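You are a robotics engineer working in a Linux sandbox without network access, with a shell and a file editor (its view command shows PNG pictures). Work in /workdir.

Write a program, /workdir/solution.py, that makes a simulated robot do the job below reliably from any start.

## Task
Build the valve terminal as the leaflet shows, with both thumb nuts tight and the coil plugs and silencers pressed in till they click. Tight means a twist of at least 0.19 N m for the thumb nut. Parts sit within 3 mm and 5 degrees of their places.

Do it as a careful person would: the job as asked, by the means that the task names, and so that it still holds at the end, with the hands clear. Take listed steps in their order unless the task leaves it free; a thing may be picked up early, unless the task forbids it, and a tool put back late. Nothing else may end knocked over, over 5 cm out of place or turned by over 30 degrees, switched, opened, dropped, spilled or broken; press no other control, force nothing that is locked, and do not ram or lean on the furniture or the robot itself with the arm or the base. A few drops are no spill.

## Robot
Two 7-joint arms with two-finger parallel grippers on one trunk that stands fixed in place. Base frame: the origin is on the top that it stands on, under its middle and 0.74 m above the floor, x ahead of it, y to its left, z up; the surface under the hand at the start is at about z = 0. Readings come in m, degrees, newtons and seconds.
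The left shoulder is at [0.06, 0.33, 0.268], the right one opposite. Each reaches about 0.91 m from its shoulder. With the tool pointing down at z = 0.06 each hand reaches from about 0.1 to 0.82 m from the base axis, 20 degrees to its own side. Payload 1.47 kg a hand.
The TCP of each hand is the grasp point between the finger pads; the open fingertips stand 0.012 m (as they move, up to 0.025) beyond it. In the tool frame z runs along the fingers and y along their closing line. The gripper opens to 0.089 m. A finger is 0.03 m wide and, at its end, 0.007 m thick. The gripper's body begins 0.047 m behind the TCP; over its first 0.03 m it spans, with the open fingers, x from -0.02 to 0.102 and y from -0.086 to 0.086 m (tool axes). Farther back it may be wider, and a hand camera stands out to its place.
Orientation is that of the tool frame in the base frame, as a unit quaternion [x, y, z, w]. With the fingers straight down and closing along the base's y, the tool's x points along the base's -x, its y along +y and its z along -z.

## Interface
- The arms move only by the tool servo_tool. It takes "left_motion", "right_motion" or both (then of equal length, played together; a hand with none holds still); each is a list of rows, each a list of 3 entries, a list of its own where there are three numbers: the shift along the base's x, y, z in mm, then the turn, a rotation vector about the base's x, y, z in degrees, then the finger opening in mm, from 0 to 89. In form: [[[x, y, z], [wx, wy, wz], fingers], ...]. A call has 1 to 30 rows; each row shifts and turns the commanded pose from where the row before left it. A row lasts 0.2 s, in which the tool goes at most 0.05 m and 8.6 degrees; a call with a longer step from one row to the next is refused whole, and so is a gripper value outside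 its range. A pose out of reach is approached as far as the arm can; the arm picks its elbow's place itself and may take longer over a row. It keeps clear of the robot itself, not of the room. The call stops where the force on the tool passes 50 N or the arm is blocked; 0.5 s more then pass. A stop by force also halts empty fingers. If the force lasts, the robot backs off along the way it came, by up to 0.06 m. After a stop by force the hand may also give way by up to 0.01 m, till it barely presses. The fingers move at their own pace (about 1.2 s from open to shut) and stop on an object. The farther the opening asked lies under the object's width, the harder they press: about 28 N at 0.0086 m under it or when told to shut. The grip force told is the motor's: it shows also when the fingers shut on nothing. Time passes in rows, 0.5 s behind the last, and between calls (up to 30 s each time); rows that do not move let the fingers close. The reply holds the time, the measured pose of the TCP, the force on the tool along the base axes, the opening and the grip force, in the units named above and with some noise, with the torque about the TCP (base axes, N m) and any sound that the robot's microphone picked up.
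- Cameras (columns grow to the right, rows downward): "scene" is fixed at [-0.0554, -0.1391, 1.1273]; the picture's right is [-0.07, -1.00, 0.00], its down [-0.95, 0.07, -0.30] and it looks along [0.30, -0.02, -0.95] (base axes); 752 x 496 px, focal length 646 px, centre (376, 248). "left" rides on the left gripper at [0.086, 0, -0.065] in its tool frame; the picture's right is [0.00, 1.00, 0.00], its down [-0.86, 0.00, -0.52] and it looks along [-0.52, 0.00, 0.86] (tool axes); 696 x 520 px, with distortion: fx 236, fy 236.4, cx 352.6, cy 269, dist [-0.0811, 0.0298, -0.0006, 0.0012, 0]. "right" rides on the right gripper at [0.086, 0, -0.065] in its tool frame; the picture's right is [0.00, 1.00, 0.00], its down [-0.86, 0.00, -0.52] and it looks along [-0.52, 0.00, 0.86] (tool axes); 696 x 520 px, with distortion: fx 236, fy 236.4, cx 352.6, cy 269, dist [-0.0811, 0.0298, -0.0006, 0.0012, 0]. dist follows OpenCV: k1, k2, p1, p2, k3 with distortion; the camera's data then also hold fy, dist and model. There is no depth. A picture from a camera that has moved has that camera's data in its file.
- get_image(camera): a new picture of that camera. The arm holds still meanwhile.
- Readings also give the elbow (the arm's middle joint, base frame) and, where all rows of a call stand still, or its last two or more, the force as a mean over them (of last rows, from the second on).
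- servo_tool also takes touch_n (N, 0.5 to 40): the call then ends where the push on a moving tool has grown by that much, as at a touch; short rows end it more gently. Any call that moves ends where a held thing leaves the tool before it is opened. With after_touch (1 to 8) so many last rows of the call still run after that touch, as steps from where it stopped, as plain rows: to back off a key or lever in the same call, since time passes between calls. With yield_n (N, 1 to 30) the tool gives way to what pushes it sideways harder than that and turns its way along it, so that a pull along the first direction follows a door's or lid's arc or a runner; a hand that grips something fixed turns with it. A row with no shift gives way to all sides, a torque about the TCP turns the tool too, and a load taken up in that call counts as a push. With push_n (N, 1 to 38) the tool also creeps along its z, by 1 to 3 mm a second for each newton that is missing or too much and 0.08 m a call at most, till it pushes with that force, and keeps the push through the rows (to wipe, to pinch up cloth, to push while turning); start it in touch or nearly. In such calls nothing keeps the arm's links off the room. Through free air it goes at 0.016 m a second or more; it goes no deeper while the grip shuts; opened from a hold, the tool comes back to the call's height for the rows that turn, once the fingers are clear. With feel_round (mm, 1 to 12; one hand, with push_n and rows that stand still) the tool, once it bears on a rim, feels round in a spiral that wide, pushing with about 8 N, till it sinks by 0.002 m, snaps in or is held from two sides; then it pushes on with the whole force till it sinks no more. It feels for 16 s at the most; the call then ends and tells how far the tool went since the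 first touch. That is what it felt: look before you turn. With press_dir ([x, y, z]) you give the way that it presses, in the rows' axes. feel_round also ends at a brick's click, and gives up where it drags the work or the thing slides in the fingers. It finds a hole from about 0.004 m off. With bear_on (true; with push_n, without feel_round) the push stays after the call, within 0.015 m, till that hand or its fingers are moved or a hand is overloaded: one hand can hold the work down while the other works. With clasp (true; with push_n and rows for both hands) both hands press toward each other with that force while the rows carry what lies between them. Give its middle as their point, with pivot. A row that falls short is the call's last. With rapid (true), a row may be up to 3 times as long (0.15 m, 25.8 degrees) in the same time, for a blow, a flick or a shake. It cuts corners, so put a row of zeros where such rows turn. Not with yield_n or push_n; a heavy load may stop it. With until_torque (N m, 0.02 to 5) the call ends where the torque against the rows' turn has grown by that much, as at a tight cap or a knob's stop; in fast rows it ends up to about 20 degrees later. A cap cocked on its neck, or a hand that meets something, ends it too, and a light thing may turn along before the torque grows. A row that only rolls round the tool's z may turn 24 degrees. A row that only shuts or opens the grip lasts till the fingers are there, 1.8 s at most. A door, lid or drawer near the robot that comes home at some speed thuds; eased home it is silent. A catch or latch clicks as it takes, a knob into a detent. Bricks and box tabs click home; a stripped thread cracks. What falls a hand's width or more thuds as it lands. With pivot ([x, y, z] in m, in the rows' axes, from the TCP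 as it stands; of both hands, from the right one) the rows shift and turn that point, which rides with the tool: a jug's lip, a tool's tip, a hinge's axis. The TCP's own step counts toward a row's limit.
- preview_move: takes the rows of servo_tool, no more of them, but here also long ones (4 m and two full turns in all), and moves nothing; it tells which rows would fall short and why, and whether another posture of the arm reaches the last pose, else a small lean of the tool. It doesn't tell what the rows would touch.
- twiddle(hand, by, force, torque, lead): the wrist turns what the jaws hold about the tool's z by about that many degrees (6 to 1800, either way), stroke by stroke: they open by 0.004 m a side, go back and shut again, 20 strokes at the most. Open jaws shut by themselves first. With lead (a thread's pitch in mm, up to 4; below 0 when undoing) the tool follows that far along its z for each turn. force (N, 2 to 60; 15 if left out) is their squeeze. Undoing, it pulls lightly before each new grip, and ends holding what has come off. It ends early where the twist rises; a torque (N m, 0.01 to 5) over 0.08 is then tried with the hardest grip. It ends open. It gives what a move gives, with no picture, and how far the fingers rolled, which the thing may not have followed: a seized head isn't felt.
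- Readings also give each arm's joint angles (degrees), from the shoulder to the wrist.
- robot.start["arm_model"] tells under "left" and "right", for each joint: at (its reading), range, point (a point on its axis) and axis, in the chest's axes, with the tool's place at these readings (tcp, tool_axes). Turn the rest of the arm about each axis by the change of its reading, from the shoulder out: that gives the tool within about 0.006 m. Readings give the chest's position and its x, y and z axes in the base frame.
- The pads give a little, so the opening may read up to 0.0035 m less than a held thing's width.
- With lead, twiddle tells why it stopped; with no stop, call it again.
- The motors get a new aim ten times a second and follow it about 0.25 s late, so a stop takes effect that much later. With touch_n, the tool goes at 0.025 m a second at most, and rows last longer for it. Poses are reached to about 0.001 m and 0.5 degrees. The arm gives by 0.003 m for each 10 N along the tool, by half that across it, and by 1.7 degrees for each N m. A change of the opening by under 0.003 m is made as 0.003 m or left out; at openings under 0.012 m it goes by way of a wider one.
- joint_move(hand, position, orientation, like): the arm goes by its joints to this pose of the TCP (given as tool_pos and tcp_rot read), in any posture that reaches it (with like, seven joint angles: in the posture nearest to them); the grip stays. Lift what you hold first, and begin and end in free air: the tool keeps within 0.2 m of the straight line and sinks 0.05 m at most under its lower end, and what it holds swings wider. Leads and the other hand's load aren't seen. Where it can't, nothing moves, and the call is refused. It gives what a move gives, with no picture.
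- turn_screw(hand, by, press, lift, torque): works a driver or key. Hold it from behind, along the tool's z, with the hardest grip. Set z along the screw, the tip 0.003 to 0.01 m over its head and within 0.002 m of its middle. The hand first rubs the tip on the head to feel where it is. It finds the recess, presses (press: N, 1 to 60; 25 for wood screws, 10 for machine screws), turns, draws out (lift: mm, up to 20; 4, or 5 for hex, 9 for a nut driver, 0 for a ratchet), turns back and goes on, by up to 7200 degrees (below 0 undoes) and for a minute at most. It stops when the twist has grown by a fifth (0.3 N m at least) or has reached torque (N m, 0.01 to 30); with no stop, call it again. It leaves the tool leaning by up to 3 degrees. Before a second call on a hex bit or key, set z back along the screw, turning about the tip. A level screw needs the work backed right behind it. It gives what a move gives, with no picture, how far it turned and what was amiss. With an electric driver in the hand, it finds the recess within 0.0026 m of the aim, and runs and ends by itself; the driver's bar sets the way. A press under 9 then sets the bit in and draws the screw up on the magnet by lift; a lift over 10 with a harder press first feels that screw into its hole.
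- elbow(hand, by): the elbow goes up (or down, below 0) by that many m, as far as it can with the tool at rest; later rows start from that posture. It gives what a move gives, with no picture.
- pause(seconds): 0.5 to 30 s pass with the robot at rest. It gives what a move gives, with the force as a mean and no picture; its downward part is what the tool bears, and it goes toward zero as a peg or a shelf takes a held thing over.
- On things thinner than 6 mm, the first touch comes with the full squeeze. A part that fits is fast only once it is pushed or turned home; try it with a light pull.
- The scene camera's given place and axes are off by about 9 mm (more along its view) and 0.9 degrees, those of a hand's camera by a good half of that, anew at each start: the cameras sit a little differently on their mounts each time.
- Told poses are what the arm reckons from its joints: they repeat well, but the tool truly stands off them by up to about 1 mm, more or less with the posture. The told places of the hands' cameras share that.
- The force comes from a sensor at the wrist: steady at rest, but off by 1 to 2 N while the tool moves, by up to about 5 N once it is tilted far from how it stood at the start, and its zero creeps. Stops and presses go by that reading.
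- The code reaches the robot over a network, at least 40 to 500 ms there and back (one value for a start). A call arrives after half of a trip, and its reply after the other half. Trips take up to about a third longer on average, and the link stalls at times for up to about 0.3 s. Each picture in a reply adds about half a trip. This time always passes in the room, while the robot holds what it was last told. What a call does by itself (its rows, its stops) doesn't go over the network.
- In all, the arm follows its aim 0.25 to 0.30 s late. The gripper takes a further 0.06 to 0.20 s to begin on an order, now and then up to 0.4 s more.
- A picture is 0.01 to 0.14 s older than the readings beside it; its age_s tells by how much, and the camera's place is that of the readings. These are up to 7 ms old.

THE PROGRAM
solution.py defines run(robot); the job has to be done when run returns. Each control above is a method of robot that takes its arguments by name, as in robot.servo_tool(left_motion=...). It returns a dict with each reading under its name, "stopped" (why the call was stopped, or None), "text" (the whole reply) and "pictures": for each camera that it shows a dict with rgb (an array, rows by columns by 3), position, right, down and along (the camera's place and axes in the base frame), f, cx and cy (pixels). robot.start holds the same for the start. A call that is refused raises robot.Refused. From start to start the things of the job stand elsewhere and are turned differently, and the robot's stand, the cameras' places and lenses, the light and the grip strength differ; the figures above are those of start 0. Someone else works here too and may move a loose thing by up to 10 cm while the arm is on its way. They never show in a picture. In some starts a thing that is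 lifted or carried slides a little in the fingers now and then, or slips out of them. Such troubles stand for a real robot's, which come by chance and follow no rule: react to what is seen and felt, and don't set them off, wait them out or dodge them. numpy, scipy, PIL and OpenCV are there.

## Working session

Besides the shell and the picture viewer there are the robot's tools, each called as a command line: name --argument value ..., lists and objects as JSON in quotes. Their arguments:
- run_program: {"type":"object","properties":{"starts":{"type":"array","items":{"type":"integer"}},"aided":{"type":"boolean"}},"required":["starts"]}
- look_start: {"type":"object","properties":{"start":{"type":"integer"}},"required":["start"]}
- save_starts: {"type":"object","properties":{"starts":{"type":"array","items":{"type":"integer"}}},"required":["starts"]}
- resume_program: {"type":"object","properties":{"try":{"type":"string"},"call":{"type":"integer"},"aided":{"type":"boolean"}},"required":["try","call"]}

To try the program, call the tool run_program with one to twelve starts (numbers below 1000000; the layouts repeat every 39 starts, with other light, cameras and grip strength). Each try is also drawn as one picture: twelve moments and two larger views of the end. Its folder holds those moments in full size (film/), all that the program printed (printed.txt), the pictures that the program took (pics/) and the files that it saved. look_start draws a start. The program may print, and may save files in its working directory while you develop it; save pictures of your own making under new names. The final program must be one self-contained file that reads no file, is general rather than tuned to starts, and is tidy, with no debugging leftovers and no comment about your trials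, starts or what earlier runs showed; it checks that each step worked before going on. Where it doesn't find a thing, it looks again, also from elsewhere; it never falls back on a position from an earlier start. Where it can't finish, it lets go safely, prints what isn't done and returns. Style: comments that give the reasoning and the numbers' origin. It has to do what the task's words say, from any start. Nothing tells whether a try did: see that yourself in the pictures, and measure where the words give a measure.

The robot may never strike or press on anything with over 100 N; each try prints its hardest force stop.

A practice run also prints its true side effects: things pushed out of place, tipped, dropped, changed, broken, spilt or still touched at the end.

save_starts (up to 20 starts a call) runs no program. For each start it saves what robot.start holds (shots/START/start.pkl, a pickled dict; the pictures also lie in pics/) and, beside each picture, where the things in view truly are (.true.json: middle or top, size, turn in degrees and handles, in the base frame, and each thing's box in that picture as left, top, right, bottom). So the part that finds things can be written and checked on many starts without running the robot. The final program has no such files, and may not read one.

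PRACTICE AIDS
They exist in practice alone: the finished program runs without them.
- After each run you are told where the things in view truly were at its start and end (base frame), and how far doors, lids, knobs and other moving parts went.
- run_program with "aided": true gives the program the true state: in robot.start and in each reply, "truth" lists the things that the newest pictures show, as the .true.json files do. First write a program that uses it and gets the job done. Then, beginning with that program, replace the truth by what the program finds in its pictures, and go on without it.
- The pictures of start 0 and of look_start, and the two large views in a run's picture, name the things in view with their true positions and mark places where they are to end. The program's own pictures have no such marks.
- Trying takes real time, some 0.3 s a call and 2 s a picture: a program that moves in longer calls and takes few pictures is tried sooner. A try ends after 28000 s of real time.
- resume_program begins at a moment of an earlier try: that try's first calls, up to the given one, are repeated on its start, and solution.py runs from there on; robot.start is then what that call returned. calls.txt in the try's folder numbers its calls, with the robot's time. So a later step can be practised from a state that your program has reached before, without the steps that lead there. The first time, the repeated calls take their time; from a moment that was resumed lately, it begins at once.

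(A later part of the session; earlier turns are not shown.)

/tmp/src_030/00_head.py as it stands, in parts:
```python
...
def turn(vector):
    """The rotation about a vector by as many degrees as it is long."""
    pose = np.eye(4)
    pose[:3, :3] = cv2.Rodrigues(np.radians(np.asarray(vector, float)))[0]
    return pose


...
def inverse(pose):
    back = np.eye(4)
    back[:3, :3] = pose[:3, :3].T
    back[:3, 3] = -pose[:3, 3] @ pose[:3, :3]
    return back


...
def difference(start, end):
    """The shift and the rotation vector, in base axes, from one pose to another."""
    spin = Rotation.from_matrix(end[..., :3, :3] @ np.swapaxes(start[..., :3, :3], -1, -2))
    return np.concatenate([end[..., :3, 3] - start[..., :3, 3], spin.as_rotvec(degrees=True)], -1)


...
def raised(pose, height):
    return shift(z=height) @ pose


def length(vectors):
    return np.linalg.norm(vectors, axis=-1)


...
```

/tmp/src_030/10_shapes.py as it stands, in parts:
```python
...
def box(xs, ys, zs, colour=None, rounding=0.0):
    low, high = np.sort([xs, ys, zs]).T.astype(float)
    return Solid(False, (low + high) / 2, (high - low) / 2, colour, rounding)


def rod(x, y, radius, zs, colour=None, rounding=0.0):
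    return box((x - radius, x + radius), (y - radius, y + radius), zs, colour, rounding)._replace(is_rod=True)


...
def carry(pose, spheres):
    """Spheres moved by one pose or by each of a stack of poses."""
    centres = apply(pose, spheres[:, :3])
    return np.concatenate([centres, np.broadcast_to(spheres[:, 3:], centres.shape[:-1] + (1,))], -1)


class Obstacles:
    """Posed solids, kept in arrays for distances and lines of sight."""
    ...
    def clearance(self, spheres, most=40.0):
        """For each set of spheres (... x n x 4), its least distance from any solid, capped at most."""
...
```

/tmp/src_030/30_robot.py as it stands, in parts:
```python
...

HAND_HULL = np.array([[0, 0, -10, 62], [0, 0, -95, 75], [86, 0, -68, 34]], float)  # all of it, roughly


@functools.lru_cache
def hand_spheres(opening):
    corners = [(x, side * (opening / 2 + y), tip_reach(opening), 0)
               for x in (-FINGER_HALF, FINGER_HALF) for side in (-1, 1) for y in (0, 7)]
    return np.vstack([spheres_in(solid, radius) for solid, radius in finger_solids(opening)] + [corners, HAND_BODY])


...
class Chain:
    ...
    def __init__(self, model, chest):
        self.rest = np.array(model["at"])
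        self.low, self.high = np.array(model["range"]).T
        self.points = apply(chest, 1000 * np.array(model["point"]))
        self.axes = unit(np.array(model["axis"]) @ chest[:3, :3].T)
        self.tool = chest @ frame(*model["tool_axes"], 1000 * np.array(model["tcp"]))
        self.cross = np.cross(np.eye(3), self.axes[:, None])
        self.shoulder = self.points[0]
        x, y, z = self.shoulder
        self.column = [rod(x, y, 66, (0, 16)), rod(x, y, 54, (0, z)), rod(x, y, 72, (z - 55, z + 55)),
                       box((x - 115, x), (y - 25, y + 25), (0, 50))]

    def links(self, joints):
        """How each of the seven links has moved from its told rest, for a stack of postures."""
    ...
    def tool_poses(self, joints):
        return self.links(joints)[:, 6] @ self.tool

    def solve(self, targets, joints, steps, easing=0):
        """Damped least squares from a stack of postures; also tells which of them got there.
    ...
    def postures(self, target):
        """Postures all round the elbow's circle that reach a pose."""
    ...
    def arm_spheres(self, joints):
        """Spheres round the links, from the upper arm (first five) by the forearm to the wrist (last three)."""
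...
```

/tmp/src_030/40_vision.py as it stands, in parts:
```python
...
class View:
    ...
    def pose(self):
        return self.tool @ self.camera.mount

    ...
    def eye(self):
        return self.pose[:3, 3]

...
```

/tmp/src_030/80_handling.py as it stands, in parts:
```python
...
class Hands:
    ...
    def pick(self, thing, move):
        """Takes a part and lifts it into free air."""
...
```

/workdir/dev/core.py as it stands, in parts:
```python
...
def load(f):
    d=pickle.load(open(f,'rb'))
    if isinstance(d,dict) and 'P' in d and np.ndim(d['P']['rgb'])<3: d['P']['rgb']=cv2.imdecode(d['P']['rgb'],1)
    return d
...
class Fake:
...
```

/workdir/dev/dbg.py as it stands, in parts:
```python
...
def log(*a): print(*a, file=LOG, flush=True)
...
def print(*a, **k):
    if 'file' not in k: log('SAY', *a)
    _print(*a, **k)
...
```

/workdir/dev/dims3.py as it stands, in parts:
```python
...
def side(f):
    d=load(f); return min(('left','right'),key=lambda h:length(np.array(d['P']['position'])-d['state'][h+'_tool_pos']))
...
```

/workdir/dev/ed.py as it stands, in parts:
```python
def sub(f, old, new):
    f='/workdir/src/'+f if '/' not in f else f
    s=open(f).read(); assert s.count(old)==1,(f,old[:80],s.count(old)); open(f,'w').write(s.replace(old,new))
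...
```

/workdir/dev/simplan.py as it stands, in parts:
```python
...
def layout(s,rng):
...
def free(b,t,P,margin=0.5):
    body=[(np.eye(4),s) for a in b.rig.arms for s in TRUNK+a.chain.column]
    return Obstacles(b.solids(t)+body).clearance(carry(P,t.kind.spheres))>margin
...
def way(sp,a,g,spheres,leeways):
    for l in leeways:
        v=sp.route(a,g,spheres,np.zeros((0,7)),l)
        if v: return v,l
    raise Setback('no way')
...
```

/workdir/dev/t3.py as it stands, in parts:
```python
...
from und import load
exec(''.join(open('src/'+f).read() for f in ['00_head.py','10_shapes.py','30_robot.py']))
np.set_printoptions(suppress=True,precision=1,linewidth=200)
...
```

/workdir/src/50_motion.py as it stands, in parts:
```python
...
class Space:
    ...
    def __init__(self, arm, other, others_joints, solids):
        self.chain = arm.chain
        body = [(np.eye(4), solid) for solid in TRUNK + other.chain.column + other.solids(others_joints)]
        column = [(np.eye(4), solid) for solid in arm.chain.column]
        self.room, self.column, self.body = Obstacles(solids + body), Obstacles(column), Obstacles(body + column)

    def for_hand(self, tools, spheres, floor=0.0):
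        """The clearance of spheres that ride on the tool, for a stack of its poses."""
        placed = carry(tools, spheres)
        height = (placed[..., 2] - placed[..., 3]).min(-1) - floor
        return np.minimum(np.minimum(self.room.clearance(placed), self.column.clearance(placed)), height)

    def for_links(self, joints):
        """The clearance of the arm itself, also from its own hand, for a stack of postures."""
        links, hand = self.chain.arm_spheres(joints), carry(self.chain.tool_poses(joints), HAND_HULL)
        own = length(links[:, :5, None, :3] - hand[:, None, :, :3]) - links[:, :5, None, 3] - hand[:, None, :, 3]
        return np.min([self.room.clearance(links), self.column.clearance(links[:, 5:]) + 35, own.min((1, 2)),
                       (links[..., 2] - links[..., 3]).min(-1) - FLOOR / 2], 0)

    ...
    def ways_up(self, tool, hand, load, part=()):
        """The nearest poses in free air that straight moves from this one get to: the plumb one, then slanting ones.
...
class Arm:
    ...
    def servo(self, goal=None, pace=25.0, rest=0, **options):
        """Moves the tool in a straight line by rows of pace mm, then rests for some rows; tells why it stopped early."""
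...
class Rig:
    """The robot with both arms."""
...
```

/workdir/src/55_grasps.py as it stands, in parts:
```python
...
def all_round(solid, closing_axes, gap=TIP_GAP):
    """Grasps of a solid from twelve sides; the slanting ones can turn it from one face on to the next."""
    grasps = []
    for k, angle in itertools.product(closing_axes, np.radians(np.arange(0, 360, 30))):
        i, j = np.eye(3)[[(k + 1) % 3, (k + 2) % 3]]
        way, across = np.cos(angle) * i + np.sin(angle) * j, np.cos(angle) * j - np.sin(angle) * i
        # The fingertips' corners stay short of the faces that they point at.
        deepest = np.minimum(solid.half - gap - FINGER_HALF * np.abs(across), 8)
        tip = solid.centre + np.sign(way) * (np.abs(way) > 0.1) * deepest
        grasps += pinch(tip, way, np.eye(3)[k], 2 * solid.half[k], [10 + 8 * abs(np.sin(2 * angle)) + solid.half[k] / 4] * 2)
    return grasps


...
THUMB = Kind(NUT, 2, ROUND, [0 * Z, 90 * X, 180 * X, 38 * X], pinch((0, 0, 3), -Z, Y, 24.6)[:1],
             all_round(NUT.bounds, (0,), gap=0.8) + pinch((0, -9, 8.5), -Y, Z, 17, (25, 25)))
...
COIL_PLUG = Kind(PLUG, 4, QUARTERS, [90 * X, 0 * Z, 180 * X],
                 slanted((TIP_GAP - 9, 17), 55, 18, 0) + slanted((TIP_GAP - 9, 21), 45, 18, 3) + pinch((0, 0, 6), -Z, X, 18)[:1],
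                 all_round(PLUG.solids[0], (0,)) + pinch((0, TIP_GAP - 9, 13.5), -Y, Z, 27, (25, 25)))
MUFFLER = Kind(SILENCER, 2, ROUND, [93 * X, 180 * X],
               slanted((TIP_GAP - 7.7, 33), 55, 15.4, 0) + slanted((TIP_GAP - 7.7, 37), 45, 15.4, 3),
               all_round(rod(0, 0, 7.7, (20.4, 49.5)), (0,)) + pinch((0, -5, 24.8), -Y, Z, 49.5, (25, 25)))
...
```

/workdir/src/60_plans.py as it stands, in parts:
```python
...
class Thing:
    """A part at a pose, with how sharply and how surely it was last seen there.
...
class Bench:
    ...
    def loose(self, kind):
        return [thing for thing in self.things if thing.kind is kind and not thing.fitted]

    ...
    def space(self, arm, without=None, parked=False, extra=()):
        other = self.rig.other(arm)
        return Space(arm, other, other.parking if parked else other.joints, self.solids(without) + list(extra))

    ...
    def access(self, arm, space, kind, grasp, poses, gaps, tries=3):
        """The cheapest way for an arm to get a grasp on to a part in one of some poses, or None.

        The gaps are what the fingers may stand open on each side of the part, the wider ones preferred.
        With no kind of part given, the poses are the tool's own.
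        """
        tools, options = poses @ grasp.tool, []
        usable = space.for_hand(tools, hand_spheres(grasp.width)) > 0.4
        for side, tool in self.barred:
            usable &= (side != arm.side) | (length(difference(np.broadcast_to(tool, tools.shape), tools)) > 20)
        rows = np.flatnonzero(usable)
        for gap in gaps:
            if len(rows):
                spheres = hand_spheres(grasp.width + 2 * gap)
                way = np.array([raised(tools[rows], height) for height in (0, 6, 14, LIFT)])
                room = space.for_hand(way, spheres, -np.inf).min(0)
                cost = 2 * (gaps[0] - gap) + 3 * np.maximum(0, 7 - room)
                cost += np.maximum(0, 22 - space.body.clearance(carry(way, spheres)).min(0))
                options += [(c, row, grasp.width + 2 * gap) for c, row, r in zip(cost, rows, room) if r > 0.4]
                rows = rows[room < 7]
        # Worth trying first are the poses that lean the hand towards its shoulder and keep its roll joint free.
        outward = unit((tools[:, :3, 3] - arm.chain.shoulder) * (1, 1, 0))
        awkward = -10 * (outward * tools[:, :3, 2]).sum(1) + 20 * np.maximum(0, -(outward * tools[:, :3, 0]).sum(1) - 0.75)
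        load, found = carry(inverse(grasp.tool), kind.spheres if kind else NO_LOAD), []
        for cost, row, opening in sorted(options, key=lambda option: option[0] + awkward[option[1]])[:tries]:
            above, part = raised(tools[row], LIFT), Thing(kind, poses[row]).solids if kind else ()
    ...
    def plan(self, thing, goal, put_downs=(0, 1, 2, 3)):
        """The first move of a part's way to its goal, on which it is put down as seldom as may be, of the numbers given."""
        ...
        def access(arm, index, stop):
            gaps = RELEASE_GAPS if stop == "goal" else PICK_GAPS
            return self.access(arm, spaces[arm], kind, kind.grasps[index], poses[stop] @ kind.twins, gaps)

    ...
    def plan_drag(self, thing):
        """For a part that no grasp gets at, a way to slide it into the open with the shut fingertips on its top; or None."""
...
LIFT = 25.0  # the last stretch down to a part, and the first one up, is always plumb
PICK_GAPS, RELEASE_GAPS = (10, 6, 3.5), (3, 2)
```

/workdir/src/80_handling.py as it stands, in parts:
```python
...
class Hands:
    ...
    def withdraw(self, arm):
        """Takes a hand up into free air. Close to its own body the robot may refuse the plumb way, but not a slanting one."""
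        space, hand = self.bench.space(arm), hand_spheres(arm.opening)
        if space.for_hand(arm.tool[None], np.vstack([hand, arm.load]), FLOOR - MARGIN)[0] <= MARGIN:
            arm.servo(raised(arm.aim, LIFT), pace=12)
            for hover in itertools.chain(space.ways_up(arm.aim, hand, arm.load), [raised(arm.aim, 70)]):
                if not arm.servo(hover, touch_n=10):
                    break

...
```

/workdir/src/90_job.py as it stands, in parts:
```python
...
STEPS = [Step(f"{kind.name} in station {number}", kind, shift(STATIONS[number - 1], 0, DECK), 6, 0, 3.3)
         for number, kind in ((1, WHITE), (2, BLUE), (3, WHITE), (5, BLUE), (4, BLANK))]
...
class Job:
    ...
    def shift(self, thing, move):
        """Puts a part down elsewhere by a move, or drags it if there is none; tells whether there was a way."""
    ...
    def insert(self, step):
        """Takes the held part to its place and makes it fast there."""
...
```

```bash
cd /workdir && export OMP_NUM_THREADS=1 && python - <<'EOF'
import sys; sys.path.insert(0,'dev')
from ed import *
sub('30_robot.py','''HAND_HULL = np.array([[0, 0, -10, 62], [0, 0, -95, 75], [86, 0, -68, 34]], float)  # all of it, roughly
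''','''HAND_HULL = np.array([[0, 0, -10, 62], [0, 0, -95, 75], [86, 0, -68, 34]], float)  # all of it, roughly
# The robot refuses to bring these spheres within 70 of a shoulder column's axis, as preview_move tells.
GUARDED = np.array([[0, 0, -13, 40], [0, 0, -85, 71], [82, 0, -89, 28]], float)
''')
sub('30_robot.py','''                       box((x - 115, x), (y - 25, y + 25), (0, 50))]
''','''                       box((x - 115, x), (y - 25, y + 25), (0, 50))]
        self.guard = rod(x, y, 70, (55, z))
''')
sub('50_motion.py','''        self.room, self.column, self.body = Obstacles(solids + body), Obstacles(column), Obstacles(body + column)
''','''        self.room, self.column, self.body = Obstacles(solids + body), Obstacles(column), Obstacles(body + column)
        self.guards = Obstacles((np.eye(4), each.chain.guard) for each in (arm, other))
''')
sub('50_motion.py','''        return np.minimum(np.minimum(self.room.clearance(placed), self.column.clearance(placed)), height)
''','''        guarded = self.guards.clearance(carry(tools, GUARDED))
        return np.min([self.room.clearance(placed), self.column.clearance(placed), guarded, height], 0)
''')
sub('55_grasps.py','''    """Grasps of a solid from twelve sides; the slanting ones can turn it from one face on to the next."""
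    grasps = []
    for k, angle in itertools.product(closing_axes, np.radians(np.arange(0, 360, 30))):
''','''    """Grasps of a solid from sixteen sides; the slanting ones can turn it from one face on to the next."""
    grasps = []
    for k, angle in itertools.product(closing_axes, np.radians(np.add.outer((0, 90, 180, 270), (0, 30, 45, 60)).flat)):
''')
sub('80_handling.py','''            arm.servo(raised(arm.aim, LIFT), pace=12)
            for hover''','''            arm.servo(raised(arm.aim, LIFT), pace=12, touch_n=15)
            for hover''')
EOF
sed -n 1,200p src/10_shapes.py | sed -n '/^class Obstacles/,/^class Shape/p' | head -70; cat dev/core.py | head -30
```

```text
class Obstacles:
    """Posed solids, kept in arrays for distances and lines of sight."""

    def __init__(self, posed):
        posed = list(posed)
        self.into = np.array([inverse(pose @ shift(*s.centre)) for pose, s in posed]).reshape(-1, 4, 4)
        self.centre = np.array([apply(pose, s.centre) for pose, s in posed]).reshape(-1, 3)
        self.half = np.array([s.half for _, s in posed]).reshape(-1, 3)
        self.is_rod = np.array([s.is_rod for _, s in posed], bool)
        self.extent = np.einsum("mji,mj->mi", np.abs(self.into[:, :3, :3]), self.half)

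    def clearance(self, spheres, most=40.0):
        """For each set of spheres (... x n x 4), its least distance from any solid, capped at most."""
        flat = spheres.reshape(-1, 4)
        least = np.full(len(flat), most)
        low, high = flat[:, :3] - flat[:, 3:] - most, flat[:, :3] + flat[:, 3:] + most
        near = ((self.centre + self.extent > low.min(0)) & (self.centre - self.extent < high.max(0))).all(1)
        for k in np.flatnonzero(near):
            rows = np.flatnonzero(((high > self.centre[k] - self.extent[k])
                                   & (low < self.centre[k] + self.extent[k])).all(1))
            local = np.abs(apply(self.into[k], flat[rows, :3]))
            if self.is_rod[k]:
                local = np.column_stack([length(local[:, :2]), local[:, 2]])
            beyond = local - self.half[k, 3 - local.shape[1]:]
            distance = length(np.maximum(beyond, 0)) + np.minimum(beyond.max(1), 0) - flat[rows, 3]
            least[rows] = np.minimum(least[rows], distance)
        return least.reshape(spheres.shape[:-1]).min(-1)

    def cast(self, eye, rays, grown=0.0, owners=-1):
        """How far each ray from the eye goes till it meets a solid (taken larger by grown) other than its owner, and which."""
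        depth, struck = np.full(len(rays), np.inf), np.full(len(rays), -1)
        to_centre, radius = self.centre - eye, length(self.half + abs(grown))
        least = np.sqrt(np.maximum((to_centre ** 2).sum(1) - radius ** 2, 0)) - 1e9 * (length(to_centre) < radius)
        near = to_centre @ rays.T > least[:, None]
        for k in np.flatnonzero(near.any(1) & (self.half + grown > 0).all(1)):
            rows = np.flatnonzero(near[k] & (owners != k))
            start, half = apply(self.into[k], eye), self.half[k] + grown
            way = self.into[k, :3, :3] @ rays[rows].T + 1e-12
            first, second = (-half - start)[:, None] / way, (half - start)[:, None] / way
            enter, leave = np.minimum(first, second).max(0), np.maximum(first, second).min(0)
            if self.is_rod[k]:
                square = (way[:2] ** 2).sum(0)
                middle = -(start[:2] @ way[:2]) / square
                root = np.sqrt(np.maximum(middle ** 2 - (start[:2] @ start[:2] - half[0] ** 2) / square, 0))
                enter, leave = np.maximum(enter, middle - root), np.minimum(leave, middle + root)
            nearer = (enter < leave) & (leave > 0) & (enter < depth[rows])
            depth[rows[nearer]], struck[rows[nearer]] = enter[nearer], k
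        return depth, struck

    def hide(self, eye, points, grown=0.0, owners=-1):
        """Which points lie behind a solid, seen from the eye."""
        return self.cast(eye, unit(points - eye), grown, owners)[0] < length(points - eye) - 0.3


def steps_along(half, spacing):
    """Even steps from -half to half, none at the very ends."""
    count = max(1, round(2 * half / spacing)) if half > 0 else 0
    return (np.arange(count) + 0.5) * 2 * half / max(count, 1) - half


def lattice(count):
    """Points spread evenly, and in no rows, over the square from -1 to 1."""
    order = np.arange(max(1, round(count))) + 0.5
    return 2 * np.column_stack([order / len(order), order * 0.618034 % 1]) - 1


def spoke(angle):
    return np.array([np.cos(angle), np.sin(angle), 0.0])


import sys,glob,pickle,json,time,os
sys.path.insert(0,'/workdir/dev'); sys.path.insert(0,'/workdir')
for _f in sorted(glob.glob('/workdir/src/*.py')): exec(compile(open(_f).read(),_f,'exec'))
from mont import mont
np.set_printoptions(suppress=True,precision=2,linewidth=200)
def load(f):
    d=pickle.load(open(f,'rb'))
    if isinstance(d,dict) and 'P' in d and np.ndim(d['P']['rgb'])<3: d['P']['rgb']=cv2.imdecode(d['P']['rgb'],1)
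    return d
def tool_of(st,h):
    T=shift(*(1000*np.array(st[h+'_tool_pos']))); T[:3,:3]=Rotation.from_quat(st[h+'_tcp_rot']).as_matrix(); return T
def start_view(s,h):
    d=load(f'/workdir/shots/{s}/start.pkl'); T=tool_of(d,h); c=Camera(d['pictures'][h],T)
    return View(c,d['pictures'][h],1000*d[h+'_grip_width'])
def file_view(f,cam,h):
    d=load(f); return View(cam,d['P'],1000*d['state'][h+'_grip_width'])
NOTHING=Obstacles([])
def overlay(view,items,scale=1,around=None,size=None,cover=NOTHING,gamma=0.8):
    im=(255*(np.clip(view.rgb[:,:,::-1],0,255)/255)**gamma).astype(np.uint8); o=np.zeros(2)
    if around is not None:
        c=view.pixels(np.array([around]))[0]; o=np.round(c-np.array(size)/2)
        im=cv2.warpAffine(im,np.array([[1,0,-o[0]],[0,1,-o[1]]],float),tuple(size))
    im=cv2.resize(im,None,fx=scale,fy=scale,interpolation=cv2.INTER_CUBIC)
    for shape,pose in items:
        p=apply(pose,shape.outline(apply(inverse(pose),view.eye))[0])
        if len(p)==0: continue
        p=p[~cover.hide(view.eye,p-2*unit(p-view.eye),0.6)]
        if len(p)==0: continue
        for u in (view.pixels(p)-o+0.5)*scale-0.5:
            if np.abs(u).max()<1e4: cv2.circle(im,tuple(np.round(u).astype(int)),0 if scale<2 else 1,(0,255,0),-1)
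```

```bash
cd /workdir && export OMP_NUM_THREADS=1 && (time python dev/simplan.py - "range(0,10)" 100 > /tmp/sp_a.txt 2>&1 &  time python dev/simplan.py - "range(10,20)" 100 > /tmp/sp_b.txt 2>&1; wait); cat /tmp/sp_a.txt /tmp/sp_b.txt | cut -c1-260
```

```text
Still running in the background as job /tmp/bash_jobs.1000/20d42270a3fa (pid 12344).
real	9m35.349s
user	8m59.086s
sys	0m0.463s
```

```bash
sleep 45; cat /tmp/sp_a.txt /tmp/sp_b.txt | cut -c1-260
```

```text
0 early [('silencer', 'put')] 27s
2 early [('blue valve', 'put')] 11s
3 early [('clamp bar', 'drag [-33.  22.   0.] lean 0')] 10s
4 early [('silencer', 'drag [-8. 39.  0.] lean 0'), ('silencer', 'none')] 14s
4 104 right silencer rest 0 [231.  38.   8.] [ 32. -69.   8.] True ['drag r [-69.  14.   0.] lean 0 c18', 'r> 12+2+2', 'l 3+28+2'] 15.0s
5 early [('clamp bar', 'put')] 14s
8 early [('silencer', 'put')] 8s
n 138 fail 0 moves Counter({1: 93, 2: 44, 3: 1}) flipped 0 noroute 0 time 3.6 max 22.8
leeways Counter({70: 183}) height pct [144.92 170.99 185.25 200.32] len [279.29 545.71 683.05 898.9 ] time [0.25 0.64 1.5  2.81]
12 early [('silencer', 'drag [-58. -39.   0.] lean 0')] 10s
15 115 right silencer rest 0 [ 348. -171.    8.] [246. 266.   8.] True ['drag r [-39. -58.   0.] lean 0 c30', 'l 0+8+9'] 11.0s
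18 early [('white valve', 'put'), ('coil plug', 'drag [58. 39.  0.] lean 0')] 14s
19 119 right silencer rest 0 [ -1. -81.   8.] [ 153. -303.    8.] True ['drag l [ 39. -58.   0.] lean 25 c34', 'l> 12+23+7', 'l 3+9+1'] 16.4s
n 140 fail 0 moves Counter({1: 84, 2: 55, 3: 1}) flipped 0 noroute 0 time 3.9 max 24.8
leeways Counter({70: 192, inf: 2, 150: 1}) height pct [140.21 167.32 176.39 770.19] len [ 250.03  488.3   570.32 2658.7 ] time [0.19 0.5  1.33 7.49]
silencer inf 149 1081 7s [-128.   35.  -80.  145.   10.   87.  145.] [-18.   2.   4. 137.  41.  57.  49.]
coil plug inf 770 2659 5s [-39. -19.  84. 157.  -9.  79. 154.] [ 66. -18.  78. 159. -21.  73. 151.]
```

```bash
cd /workdir && export OMP_NUM_THREADS=1 && (python dev/simplan.py - "[5]" 100 v > /tmp/sp_a.txt 2>&1 &  python dev/simplan.py - "[14,13]" 100 v > /tmp/sp_b.txt 2>&1; wait); cat /tmp/sp_a.txt /tmp/sp_b.txt | cut -c1-200 | grep -E "nut|silencer|plug"
```

```text
5 105 left thumb nut rest 0 [ 346. -671.    9.] [440.  46.   9.] True ['r 0+1+7'] 0.6s
5 105 coil plug in station 1 rest 0 [ 189. -381.    9.] [ 150. -111.    9.] True ['r 3+2+11'] 1.4s
5 105 coil plug in station 2 rest 0 [ 189. -381.    9.] [ 150. -111.    9.] True ['r 3+14+11'] 1.4s
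5 105 coil plug in station 3 rest 0 [ 189. -381.    9.] [ 150. -111.    9.] True ['r> 19+23+1', 'r 3+1+12'] 4.1s
5 105 coil plug in station 5 rest 0 [  70. -587.    9.] [ 357. -230.    9.] True ['r> 19+1+1', 'r 0+7+5'] 6.9s
5 105 left silencer rest 0 [ 393. -383.    8.] [152.  93.   8.] True ['r 3+4+1'] 3.1s
5 105 right silencer rest 0 [ 393. -383.    8.] [152.  93.   8.] True ['r> 12+4+1', 'l 0+18+5'] 7.1s
14 114 left thumb nut rest 0 [159.  46.   9.] [  22. -147.    9.] True ['r 0+3+2'] 1.3s
14 114 right thumb nut rest 0 [363. -34.   9.] [102.  57.   9.] True ['l> 20+3+5', 'l 0+1+1'] 4.3s
14 114 coil plug in station 1 rest 0 [165. -68.   9.] [ 136. -141.    9.] True ['l 3+1+26'] 1.9s
14 114 coil plug in station 2 rest 0 [165. -68.   9.] [ 136. -141.    9.] True ['l> 12+1+4', 'r 0+11+7'] 7.9s
14 114 coil plug in station 3 rest 0 [ 198. -150.    9.] [ 218. -108.    9.] True ['l> 12+2+4', 'r 0+11+7'] 6.0s
14 114 coil plug in station 5 rest 0 [ 277. -245.    9.] [313. -30.   9.] True ['l> 12+2+4', 'r 0+11+7'] 5.1s
14 114 left silencer rest 0 [  66. -206.    8.] [ 274. -240.    8.] True ['r 0+14+3'] 3.2s
14 114 right silencer rest 0 [  66. -206.    8.] [ 274. -240.    8.] True ['r> 20+41+18', 'r 0+8+24'] 5.2s
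13 113 left thumb nut rest 0 [ 489. -217.    9.] [287. 193.   9.] True ['r 0+2+2'] 2.0s
13 113 right thumb nut rest 0 [ 381. -351.    9.] [422.  85.   9.] True ['r 0+12+1'] 0.6s
13 113 coil plug in station 1 rest 0 [395. -88.   9.] [158.  99.   9.] True ['r 3+7+12'] 7.0s
13 113 coil plug in station 2 rest 0 [124. -23.   9.] [  94. -172.    9.] True ['r 0+19+6'] 3.6s
13 113 coil plug in station 3 rest 0 [124. -23.   9.] [  94. -172.    9.] True ['r 0+19+5'] 2.2s
13 113 coil plug in station 5 rest 0 [124. -23.   9.] [  94. -172.    9.] True ['l> 19+10+2', 'l 0+15+5'] 5.2s
13 113 left silencer rest 0 [395.   1.   8.] [69. 98.  8.] True ['r 0+23+2'] 2.0s
13 113 right silencer rest 0 [395.   1.   8.] [69. 98.  8.] True ['r> 19+1+2', 'l 0+9+1'] 5.5s
```

```bash
cd /workdir && export OMP_NUM_THREADS=1 && cat > dev/t72.py <<'EOF'
from simplan import *
rng=np.random.default_rng(0)
rig,b=layout(5,rng)
for k in STEPS[:6]:
    t=b.loose(k.kind)
    if t: t[0].pose,t[0].fitted=b.manifold@k.place,True
for xy in eval(sys.argv[1]):
  for kind in (THUMB,COIL_PLUG,MUFFLER):
    t=Thing(kind,shift(*xy,0)@turn(rng.uniform(0,360)*Z)@kind.rests[0])
    if not free(b,t,t.pose): continue
    b.things.append(t); t0=time.time()
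    step=[s for s in STEPS if s.kind is kind][-1]
    m=b.plan(t,b.manifold@step.place)
    if m: print(xy,kind.name,m.arm.side,m.fits,'%.0f %.0f %.0f'%(m.grasp.cost,m.pick.cost,m.place.cost),m.pick.joints.round(),'z',(m.pick.pose@m.grasp.tool)[:3,2],m.pick.opening,m.pick.hover[:3,3].round(),'%.0fs'%(time.time()-t0))
    else:
        d=b.plan_drag(t); print(xy,kind.name,'drag',d and (d.arm.side,d.way.round(),round(d.access.cost),d.access.pose[:3,2],d.access.joints.round()),'%.0fs'%(time.time()-t0))
    b.things.remove(t)
EOF
(python dev/t72.py "[(97,-252),(140,-330),(60,-250),(120,-400)]" > /tmp/a.txt 2>&1 & python dev/t72.py "[(150,-300),(100,250),(150,360),(50,-425)]" > /tmp/b.txt 2>&1; wait); cat /tmp/a.txt /tmp/b.txt
```

```text
(97, -252) thumb nut right False 21 45 14 [ 144.  -40.  -77.  153.  -24.   88. -148.] z [-0.27 -0.65 -0.71] 44.6 [ 103. -196.  104.] 23s
(97, -252) coil plug right False 19 20 10 [ -23.   43.   80.  142.  -24.   98. -146.] z [-0.45 -0.74 -0.5 ] 37.7 [ 136. -206.  102.] 6s
(97, -252) silencer drag ('left', array([39., 58.,  0.]), 30, array([-0.35, -0.61, -0.71]), array([ 84.,   8., -10., 132.,  83.,  32., -27.])) 2s
(140, -330) thumb nut drag None 2s
(140, -330) coil plug drag None 1s
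(140, -330) silencer drag None 2s
(60, -250) thumb nut drag None 2s
(120, -400) thumb nut right False 21 24 12 [-126.  -43.   80.  151.   27.   90.  147.] z [-0.47  0.52 -0.71] 44.6 [ 160. -441.  104.] 28s
(120, -400) coil plug right False 20 41 3 [-83. -30.  68. 156.  12.  81. 151.] z [-0.7   0.09 -0.71] 37.7 [ 179. -402.  105.] 7s
(120, -400) silencer right True 3 29 13 [-114.  -35.   81.  151.   17.   85.  147.] z [-0.66  0.33 -0.67] 35.4 [ 164. -436.  105.] 5s
(150, -300) thumb nut right False 21 29 12 [-43. -39.  78. 152.  22.  87. 147.] z [-0.56 -0.43 -0.71] 44.6 [ 192. -261.  104.] 16s
(150, -300) coil plug right False 19 27 10 [ -37.   52.   83.  142.  -35.  108. -147.] z [-0.45 -0.74 -0.5 ] 37.7 [ 189. -254.  102.] 9s
(150, -300) silencer drag ('left', array([14., 69.,  0.]), 15, array([-0.61, -0.35, -0.71]), array([ 63.,  37.,   2.,  94.,  53.,  60., -28.])) 6s
(100, 250) thumb nut left False 20 21 43 [ -17.   39.   79.  143.  -24.   98. -152.] z [-0.33  0.8  -0.5 ] 44.6 [135. 205. 101.] 31s
(100, 250) coil plug left False 19 20 9 [  -8.   44.   80.  142.  -25.   99. -146.] z [-0.23  0.83 -0.5 ] 37.7 [105. 191. 102.] 3s
(100, 250) silencer left False 20 71 8 [  -8.   61.   99.  153.  -45.  111. -151.] z [ 0.29  0.68 -0.67] 35.4 [119. 200. 105.] 3s
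(150, 360) thumb nut left False 20 27 28 [ 99.  39. -82. 147.  17.  91. 145.] z [-0.81  0.31 -0.5 ] 44.6 [195. 325. 101.] 37s
(150, 360) coil plug drag ('left', array([ 58., -39.,   0.]), 41, array([-0.61,  0.35, -0.71]), array([ 14., -16.,   1., 162., -10.,  78., -99.])) 1s
(150, 360) silencer drag ('left', array([ 58., -39.,   0.]), 28, array([-0.61,  0.35, -0.71]), array([  12.,  -14.,    2.,  160.,  -11.,   78., -100.])) 1s
(50, -425) thumb nut right False 20 16 11 [ -5.  42. -85. 149.  23.  96. 146.] z [ 0.04  0.86 -0.5 ] 44.6 [  49. -443.  101.] 3s
(50, -425) coil plug drag ('right', array([-14., -69.,   0.]), 27, array([ 0.  ,  0.71, -0.71]), array([-95., -11.,   2., 157.,  -1.,  79.,  88.])) 7s
(50, -425) silencer right False 19 39 24 [ 38.  31. -79. 150.   4.  85. 147.] z [-0.8   0.4  -0.45] 35.4 [ 100. -464.  102.] 6s
```

```bash
cd /workdir && export OMP_NUM_THREADS=1 && cat > dev/t73.py <<'EOF'
from core import *
import re
def feats(a,q,T):
    P=carry(T,GUARDED); g=Obstacles([(np.eye(4),a.chain.guard)]); L=a.chain.arm_spheres(q[None])[0]
    own=length(L[:6,None,:3]-P[None,:,:3])-L[:6,None,3]-P[None,:,3]
    return np.round([g.clearance(P,150),g.clearance(L[4:],150),own[:2].min(),own[2].min(),own[3:5].min(),own[5].min()]).astype(int)
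out=[]
for d in sorted(glob.glob('runs/02[5-8]_*')+glob.glob('runs/030*')):
    rig=Rig(Fake(load(d+'/start.pkl'))); last=None
    for l in open(d+'/log.txt'):
        m=re.match(r"  #(\d+) \d+s (servo|joint) ([lr]) .*?\[([^\]]*)\] F \[.*?\] w ([\d.]+) .*?q \[([^\]]*)\]",l)
        if m:
            a=rig.arms[m[3]=='r']; q=np.array(m[6].split(),float); last=a,q
            if m[2]=='joint' and q[3]>138:
                T=a.chain.tool_poses(q[None])[0]
                if length((T[:3,3]-a.chain.shoulder)[:2])<200: out.append(('ok ',d[5:],a.side[0],T[:3,3].round(),q.astype(int),feats(a,q,T)))
        m=re.match(r"   REFUSED joint_move (.*?) \[([^\]]*)\]",l)
        if m and last:
            a=last[0]; q=np.array(m[2].split(),float); T=a.chain.tool_poses(q[None])[0]
            if length((T[:3,3]-a.chain.shoulder)[:2])<200 and q[3]>138 and not any(o[0]=='REF' and o[1]==d[5:] and np.abs(o[4]-q).max()<8 for o in out): out.append(('REF',d[5:],a.side[0],T[:3,3].round(),q.astype(int),feats(a,q,T),m[1][-60:]))
for o in sorted(out,key=lambda o:o[5][0]):
    if o[5][0]<36 and abs(o[4][2])>55 : print(*o)
EOF
python dev/t73.py | cut -c1-190
```

```text
REF 026_start13 l [132. 392. 166.] [-10  -5 -58 150   8 103   2] [ -5 126 137 274 171 113] it found no way there; nothing moved
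ok  028_start44 r [ 103. -241.  105.] [ 11 -66  59 169  36  95 -40] [ -4  51 142 290 196 135]
REF 028_start92 r [  35. -234.  103.] [ 55 -46  86 158  19  88 136] [ -2  86 146 294 197 139] it found no way there; nothing moved
ok  028_start92 r [  35. -234.  103.] [ 55 -46  86 158  19  88 136] [ -2  86 146 294 197 139]
ok  030_start122 r [ 105. -240.  105.] [ 12 -65  58 169  35  94 -37] [ -2  52 144 292 198 137]
ok  025_start5 r [ 105. -237.  112.] [ 10 -64  56 168  34  95 -37] [  0  58 142 290 196 134]
ok  025_start5 l [215. 206. 157.] [ -22   28  124  166  -55  108 -102] [  0  61 136 269 172 114]
ok  026_start13 l [  7. 413. 172.] [-45   1 -87 146   4 106  -4] [  0 139 136 268 163 107]
REF 027_start53 r [  47. -228.  105.] [ 58 -39  82 160  12  84 140] [  0  79 150 299 203 144] it found no way there; nothing moved
REF 027_start53 r [ 126. -243.  103.] [  64  -23  -75  165    7   79 -153] [  0  58 151 301 206 146] it found no way there; nothing moved
REF 028_start44 r [ 152. -372.  130.] [ 22  -3 -71 152   8  94 152] [  0 116 131 269 168 112] it found no way there; nothing moved
ok  028_start44 r [ 105. -419.  103.] [ 33  45 -94 154  27  96 145] [  0 104 128 268 169 114]
ok  030_start122 r [ 114. -248.  122.] [   1   30   67  145  -18  103 -106] [  0 128 154 280 172 115]
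ok  026_start13 l [-19. 262. 155.] [-104   44 -133  159   22  100  -32] [  1 104 134 279 181 122]
ok  026_start13 l [-33. 289. 176.] [ -93   24 -128  151   14  105  -33] [  1 130 131 269 167 110]
REF 028_start44 r [ 148. -380.  136.] [ 18  17 -72 148  17 102 155] [  1 126 119 248 144  91] it found no way there; nothing moved
REF 025_start5 r [ 104. -238.  107.] [ -28   43   88  151  -24   97 -146] [  2 111 130 266 165 110] it found no way there; nothing moved
REF 030_start122 r [ 109. -242.  159.] [ -15   33   85  145  -16  109 -126] [  2 132 131 259 155 101] it found no way there; nothing moved
REF 030_start122 r [  98. -235.   99.] [ -10   47   87  151  -31  101 -147] [  2 109 123 256 154 101] it found no way there; nothing moved
REF 030_start134 r [ 167. -352.  100.] [-23 -23  69 165  -6  78 152] [  2  60 154 304 209 148] it found no way there; nothing moved
ok  027_start56 r [  66. -221.  103.] [ 60 -28  80 162   0  80 148] [  3  71 154 303 206 146]
ok  028_start44 r [ 126. -408.  184.] [ 47  20 -98 145   7 109 161] [  3 142 108 228 121  70]
REF 030_start122 r [ 105. -238.  101.] [ -30   42   86  151  -23   95 -146] [  3 111 135 272 170 115] it found no way there; nothing moved
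REF 030_start122 r [ 162. -339.  111.] [ -75   39   73  145  -21  102 -110] [  4 125 159 284 175 117] it found no way there; nothing moved
REF 025_start17 r [ 170. -354.  102.] [-23 -24  69 165  -6  78 151] [  5  60 155 305 209 149] it found no way there; nothing moved
ok  027_start53 r [ 134. -247.  152.] [  83  -23  -94  156   10   94 -144] [  5  95 142 278 178 122]
REF 027_start56 r [ 171. -352.  101.] [-22 -24  69 165  -6  78 151] [  5  60 155 305 209 149] it found no way there; nothing moved
REF 025_start5 r [ 116. -240.  107.] [ -53   36   90  153  -15   90 -147] [  6 108 142 282 181 125] it found no way there; nothing moved
ok  025_start17 r [  65. -217.  101.] [ 60 -28  79 162   0  79 148] [  7  71 157 305 209 148]
REF 026_start13 l [-48. 333. 182.] [ -91    5 -121  148   15  108  -26] [  7 135 130 262 159 103] it found no way there; nothing moved
REF 027_start53 r [ 170. -273.  118.] [ -16   64   94  157  -47  125 -137] [  9  87  70 200 102  56] it found no way there; nothing moved
ok  030_start134 r [  60. -215.  104.] [ 60 -28  80 161   0  80 148] [  9  75 156 304 206 146]
REF 025_start13 r [ 171. -322.  134.] [ -47   26   78  147  -23  105 -127] [ 10 127 134 267 164 111] it found no way there; nothing moved
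ok  027_start55 l [168. 312. 119.] [ -45   14   64  147  -11   96 -139] [ 10 129 149 279 174 119]
REF 028_start44 r [ 148. -397.  146.] [ 30  19 -90 148  18 103 152] [ 10 131 118 247 144  91] it found no way there; nothing moved
ok  028_start94 l [167. 306. 121.] [ -43   13   64  147  -10   96 -139] [ 10 130 149 279 174 119]
REF 030_start122 r [ 108. -231.  129.] [ -35   41   95  150  -20   99 -142] [ 10 118 129 265 163 109] it found no way there; nothing moved
ok  027_start53 r [  40. -215.  177.] [ 77 -46  73 157   1  95 139] [ 11  96 133 275 178 123]
ok  028_start44 r [ 169. -356.  198.] [ 16  -8 -58 146  10 109 161] [ 11 144 105 227 121  70]
ok  027_start55 l [ 98. 224. 102.] [ -40   38   86  152  -15   89 -144] [ 12 110 150 289 187 130]
ok  027_start56 r [ 175. -359.  152.] [-22 -24  59 159 -10  91 139] [ 12  91 149 289 191 134]
ok  030_start122 r [ 138. -249.  136.] [ 143   42 -108  153   25  101  -38] [ 12 115 146 282 179 120]
ok  026_start13 l [-44. 290. 188.] [ -92    4 -104  143   -1  109  -10] [ 13 149 134 262 155 100]
ok  026_start13 l [169. 370. 172.] [  1  -8 -58 150  13 102   5] [ 14 127 142 278 174 116]
ok  030_start122 r [  96. -223.  191.] [ -23   36   98  143  -12  112 -127] [ 14 143 128 251 146  93]
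ok  025_start13 r [ 174. -341.  177.] [ -38    1   57  145  -11  107 -108] [ 15 142 138 267 161 105]
ok  030_start122 r [ 105. -225.  140.] [ -18   40   87  145  -19  105 -121] [ 15 130 146 275 167 110]
ok  030_start122 r [ 106. -226.  173.] [ -29   35   94  144  -12  108 -127] [ 15 138 136 262 157 103]
ok  025_start13 r [ 179. -335.  146.] [ -45   26   76  146  -25  109 -134] [ 16 129 120 249 145  95]
ok  025_start5 r [ 150. -256.  106.] [  -5   26   66  146  -23   99 -131] [ 16 126 149 279 175 121]
ok  028_start50 r [ 100. -223.  154.] [  5  17  72 143 -10 105 -97] [ 16 142 149 274 166 109]
ok  028_start94 l [ 93. 218. 102.] [ -39   38   86  152  -14   88 -144] [ 16 110 153 291 189 132]
ok  030_start122 r [ 152. -260.  185.] [ -72   53   93  144  -11  109 -113] [ 16 130 134 262 155 100]
REF 025_start5 r [ 135. -240.  186.] [ -35   25  102  144  -15  111 -151] [ 17 145 110 229 123  72] it found no way there; nothing moved
ok  030_start122 r [ 122. -230.  138.] [ 152   48 -104  151   27  104  -62] [ 17 117 144 276 172 114]
ok  026_start13 l [ -1. 215. 145.] [-115   66 -137  166   31   96  -32] [ 18  80 140 287 193 132]
REF 028_start50 r [ 103. -220.  104.] [ -19   45   88  149  -27   98 -146] [ 18 116 134 266 163 109] it found no way there; nothing moved
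ok  028_start92 r [  -9. -233.  150.] [ 67 -49  90 149  11  98 135] [ 18 116 142 276 174 119]
REF 025_start13 r [ 164. -270.  103.] [ -50   51   91  150  -34  103 -146] [ 19 112 123 253 150  98] it found no way there; nothing moved
ok  025_start5 l [ 78. 155. 124.] [ -13   50  132  165  -48   96 -103] [ 19  78 160 298 198 136]
REF 028_start50 r [ 105. -221.  153.] [ -24   52   94  145  -22  109 -147] [ 19 128 114 237 132  81] it found no way there; nothing moved
ok  028_start52 r [ 162. -268.  103.] [ 130  -50  -89  150  -33  102 -146] [ 19 112 125 255 153 100]
ok  030_start134 r [ 181. -352.  157.] [-29 -22  57 155  -8  93 144] [ 19 109 145 280 180 124]
REF 025_start13 r [ 179. -305.  172.] [ -60   35  100  146  -24  113 -144] [ 20 135 104 228 124  74] it found no way there; nothing moved
ok  025_start1 l [171. 261. 100.] [ 10 -26  77 163  -6  76 148] [ 21  67 167 314 216 155]
ok  026_start13 r [ 165. -268.  104.] [ 130  -51  -88  150  -34  103 -146] [ 21 113 123 253 150  98]
ok  030_start122 r [ 135. -232.  119.] [ 150   57 -110  157   36  102  -36] [ 21  97 146 281 179 121]
ok  030_start122 r [ 152. -249.  101.] [ -69   38   85  151  -14   88 -144] [ 21 112 155 292 189 132]
REF 030_start126 r [  41. -169.  103.] [106 -34  56 173 -14  67 138] [ 21  33 190 340 246 179] it found no way there; nothing moved
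ok  028_start42 r [ 148. -233.  104.] [ -10   57   99  158  -48  114 -158] [ 22  86  95 217 117  67]
ok  030_start120 r [ 147. -233.  104.] [ -10   57   99  158  -48  114 -157] [ 22  86  94 218 117  67]
ok  025_start11 r [ 107. -217.  104.] [ -19   49   88  148  -29  100 -143] [ 23 118 134 264 160 107]
ok  025_start5 r [ 139. -236.  135.] [ -19   28   84  145  -20  103 -148] [ 23 134 128 253 147  95]
ok  028_start44 r [ 182. -358.  200.] [ 20  -4 -68 145  15 110 169] [ 23 144 106 223 115  64]
REF 027_start53 r [ 210. -328.  187.] [ -37   48   99  153  -40  131 -134] [ 24 109  61 187  87  42] it found no way there; nothing moved
ok  027_start53 r [  22. -210.  194.] [ 57 -38  85 147  -2 103 150] [ 24 129 128 252 147  94]
ok  028_start94 r [  29. -206.  100.] [ 58 -31  89 157   3  80 145] [ 24  91 166 309 208 148]
ok  030_start122 r [ 103. -215.  182.] [ -11   42   93  141  -18  115 -139] [ 24 144 116 231 123  75]
ok  030_start122 r [ 163. -263.  179.] [123  27 -76 140   2 109 -53] [ 24 147 143 264 155 100]
ok  025_start1 l [178. 279. 107.] [-14 -34  67 160   9  80 150] [ 25  85 153 301 204 144]
ok  026_start13 l [ -1. 216. 136.] [-122   63 -127  163   33   97  -26] [ 25  83 144 288 191 130]
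ok  026_start13 l [ 43. 164. 153.] [-127   87 -141  173   39   92  -32] [ 25  50 147 296 204 141]
ok  026_start13 l [ 53. 456. 201.] [-32  -4 -91 143  13 111   5] [ 25 148 132 257 150  96]
REF 025_start2 l [222. 365. 100.] [-11 -26  63 170 -20  68 146] [ 26  40 188 335 239 174] it found no way there; nothing moved
ok  027_start53 r [ 142. -227.  188.] [  71  -30  -66  154   10   97 -130] [ 26 112 146 288 186 126]
ok  027_start55 r [  32. -203.  102.] [ 54 -31  90 156   3  81 146] [ 26  95 164 306 205 146]
ok  027_start46 l [120. 443. 100.] [  29  -44  -98  146  -23   96 -145] [ 28 123 146 274 168 114]
ok  030_start131 r [ 158. -201.  175.] [ 54 -55  60 167  -4  81 118] [ 28  60 165 319 222 157]
ok  030_start122 r [ 132. -218.  103.] [ 158   71 -112  162   46  104  -35] [ 29  74 144 277 178 119]
ok  025_start13 r [ 189. -356.  212.] [ -36    0   57  142  -16  114 -123] [ 30 150 127 249 142  89]
ok  025_start15 r [  -2. -208.  105.] [ -33   23  101  160    8   78 -150] [ 30  80 167 310 211 150]
REF 027_start53 r [ 169. -248.  158.] [ -24   71  109  153  -41  129 -143] [ 30 103  65 186  84  37] it found no way there; nothing moved
ok  026_start13 l [-52. 259. 144.] [-116   40 -114  152   27  101  -20] [ 31 122 150 283 179 120]
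ok  028_start57 l [224. 339. 101.] [   4  -24  -67  167   19   70 -146] [ 32  52 187 333 234 171]
ok  030_start124 l [123. 445. 100.] [ 21  48 -83 145  28 100 144] [ 32 125 141 265 159 106]
ok  028_start44 r [ 171. -406.  134.] [ 50   6 -56 147 -12  95 154] [ 33 133 153 274 167 111]
ok  030_start122 r [  99. -205.  157.] [  -8   36   87  141  -17  108 -102] [ 33 144 149 268 159 103]
ok  030_start134 r [ 197. -348.  135.] [-50 -30  87 154  -4  87 159] [ 33 105 145 284 182 124]
ok  025_start15 r [ -27. -222.  109.] [-155  -61  -63  162  -42   98   26] [ 34  79 154 291 191 131]
ok  025_start17 l [183. 277. 101.] [ -80   38   82  148  -14   89 -144] [ 34 120 160 292 187 130]
ok  025_start5 r [ 183. -280.  161.] [ -46   10   80  142  -10  104 -159] [ 34 149 128 245 136  84]
ok  027_start57 l [227. 340. 104.] [   3  -25  -66  167   19   70 -146] [ 34  52 187 333 234 171]
ok  030_start117 r [ 196. -323.  103.] [-49 -31  75 156  10  81 146] [ 34 100 162 305 205 145]
ok  030_start134 l [183. 277. 101.] [ -80   38   82  148  -14   89 -144] [ 34 120 160 292 187 130]
```

```bash
cd /workdir && export OMP_NUM_THREADS=1 && python - <<'EOF'
import sys; sys.path.insert(0,'dev')
from ed import *
sub('60_plans.py','''        usable = space.for_hand(tools, hand_spheres(grasp.width)) > 0.4
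        for side, tool in self.barred:
            usable &= (side != arm.side) | (length(difference(np.broadcast_to(tool, tools.shape), tools)) > 20)
''','''        usable, doubt = space.for_hand(tools, hand_spheres(grasp.width)) > 0.4, np.zeros(len(tools))
        for side, tool in self.barred:
            if side == arm.side:  # where an arm has failed once, the other one has the better chance
                apart = difference(np.broadcast_to(tool, tools.shape), tools)
                usable &= length(apart) > 20
                doubt += 15 * (length(apart[:, :3]) < 40)
''')
sub('60_plans.py','''                cost = 2 * (gaps[0] - gap) + 3 * np.maximum(0, 7 - room)
''','''                cost = doubt[rows] + 2 * (gaps[0] - gap) + 3 * np.maximum(0, 7 - room)
''')
EOF
cat > dev/t74.py <<'EOF'
from simplan import *
rng=np.random.default_rng(0)
rig,b=layout(5,rng)
for k in STEPS[:6]:
    t=b.loose(k.kind)
    if t: t[0].pose,t[0].fitted=b.manifold@k.place,True
kind=THUMB
t=Thing(kind,shift(*eval(sys.argv[1]),0)@kind.rests[0]); b.things.append(t)
step=[s for s in STEPS if s.kind is kind][-1]
for n in range(4):
    t0=time.time(); m=b.plan(t,b.manifold@step.place)
    if not m: print('none'); break
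    sp=b.space(m.arm,t,parked=True); g=lambda T: sp.guards.clearance(carry(T,GUARDED)).round()
    tool=m.pick.pose@m.grasp.tool
    print(m.arm.side,m.fits,'%.0f %.0f %.0f'%(m.grasp.cost,m.pick.cost,m.place.cost),m.pick.joints.round(),'z',tool[:3,2],m.pick.opening,m.pick.hover[:3,3].round(),'guard',g(tool),g(raised(tool,25)),g(m.pick.hover),'%.0fs'%(time.time()-t0))
    b.barred.append((m.arm.side,tool))
EOF
(python dev/t74.py "(97,-252)" > /tmp/a.txt 2>&1 & python dev/t74.py "(96,-253)" > /tmp/b.txt 2>&1; wait); cat /tmp/a.txt /tmp/b.txt
```

```text
right False 21 44 12 [-17. -43.  78. 153.  27.  90. 147.] z [-0.35 -0.61 -0.71] 44.6 [ 134. -209.  104.] guard 5.0 2.0 40.0 30s
right False 21 75 15 [ -19.   50.  100.  152.  -34.   97. -147.] z [-0.   -0.71 -0.71] 44.6 [  97. -195.  104.] guard 4.0 0.0 39.0 29s
right False 20 59 11 [  -9.   46.   81.  143.  -25.   99. -145.] z [-0.22 -0.84 -0.5 ] 44.6 [ 102. -195.  101.] guard 10.0 5.0 40.0 10s
right False 20 80 11 [ -33.   41.   80.  144.  -20.   94. -145.] z [-0.61 -0.61 -0.5 ] 44.6 [ 138. -211.  101.] guard 9.0 4.0 40.0 13s
right False 21 50 12 [-16. -42.  78. 153.  26.  90. 147.] z [-0.35 -0.61 -0.71] 44.6 [ 133. -210.  104.] guard 4.0 1.0 39.0 36s
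right False 20 49 11 [  -9.   45.   81.  143.  -25.   99. -145.] z [-0.22 -0.84 -0.5 ] 44.6 [ 101. -196.  101.] guard 9.0 4.0 40.0 27s
right False 20 70 11 [ -33.   41.   80.  144.  -20.   94. -145.] z [-0.61 -0.61 -0.5 ] 44.6 [ 137. -212.  101.] guard 8.0 3.0 40.0 14s
none
```

```bash
cd /workdir && export OMP_NUM_THREADS=1 && cat > dev/t75.py <<'EOF'
from simplan import *
rng=np.random.default_rng(0)
rig,b=layout(5,rng)
for k in STEPS[:6]:
    t=b.loose(k.kind)
    if t: t[0].pose,t[0].fitted=b.manifold@k.place,True
kind=THUMB
t=Thing(kind,shift(97,-252,0)@kind.rests[0]); b.things.append(t)
a=rig.arms[0]; sp=b.space(a,t,parked=True); print(rig.arms[1].parking)
for i,g in enumerate(kind.grasps):
    tools=t.pose@kind.twins@g.tool; r=sp.for_hand(tools,hand_spheres(g.width))
    if r.max()>0.4:
        acc=b.access(a,sp,kind,g,t.pose@kind.twins,PICK_GAPS,tries=24)
        print(i,g.tool[:3,2],g.tool[:3,0],r.max().round(1),(r>0.4).sum(),acc and (round(acc.cost),acc.joints.round(),acc.hover[:3,3].round(),(acc.pose@g.tool)[:3,2]))
        for T in tools[r>0.4]:
            hover=next(sp.ways_up(raised(T,25),hand_spheres(g.width+7),carry(inverse(g.tool),kind.spheres),t.solids),None)
            if hover is None: print('   no hover',T[:3,2]); continue
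            q=a.chain.postures(hover); 
            q2,ok=a.chain.solve(T,q,8) if len(q) else (q,0)
            print('   ',T[:3,2],hover[:3,3].round(),len(q),len(q) and [(x.round().astype(int).tolist(),int(l),int(l2)) for x,l,l2 in sorted(zip(q,sp.for_links(q),sp.for_links(q2)),key=lambda v:-min(v[1:])-min(v[0][5],16))[:1]], len(q) and q2[:,5].max().round())
EOF
python dev/t75.py
```

```text
[-80. -25.   0. 112.   0.  93.   0.]
20 [ 0.   -0.87 -0.5 ] [ 0.   -0.5   0.87] 0.8 6 None
   no hover [ 0.   -0.87 -0.5 ]
   no hover [-0.84 -0.22 -0.5 ]
   no hover [-0.75 -0.43 -0.5 ]
   no hover [-0.61 -0.61 -0.5 ]
   no hover [-0.43 -0.75 -0.5 ]
   no hover [-0.22 -0.84 -0.5 ]
22 [-0.   -0.71 -0.71] [ 0.   -0.71  0.71] 0.8 6 None
   no hover [-0.   -0.71 -0.71]
   no hover [ 0.18 -0.68 -0.71]
   no hover [-0.61 -0.35 -0.71]
   no hover [-0.5  -0.5  -0.71]
   no hover [-0.35 -0.61 -0.71]
   no hover [-0.18 -0.68 -0.71]
29 [-0.    0.71 -0.71] [0.   0.71 0.71] 0.8 6 None
   no hover [-0.61 -0.35 -0.71]
   no hover [-0.5  -0.5  -0.71]
   no hover [-0.35 -0.61 -0.71]
   no hover [-0.18 -0.68 -0.71]
   no hover [-0.   -0.71 -0.71]
   no hover [ 0.18 -0.68 -0.71]
31 [ 0.    0.87 -0.5 ] [0.   0.5  0.87] 0.8 6 None
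   no hover [-0.84 -0.22 -0.5 ]
   no hover [-0.75 -0.43 -0.5 ]
   no hover [-0.61 -0.61 -0.5 ]
   no hover [-0.43 -0.75 -0.5 ]
   no hover [-0.22 -0.84 -0.5 ]
   no hover [-0.   -0.87 -0.5 ]
```

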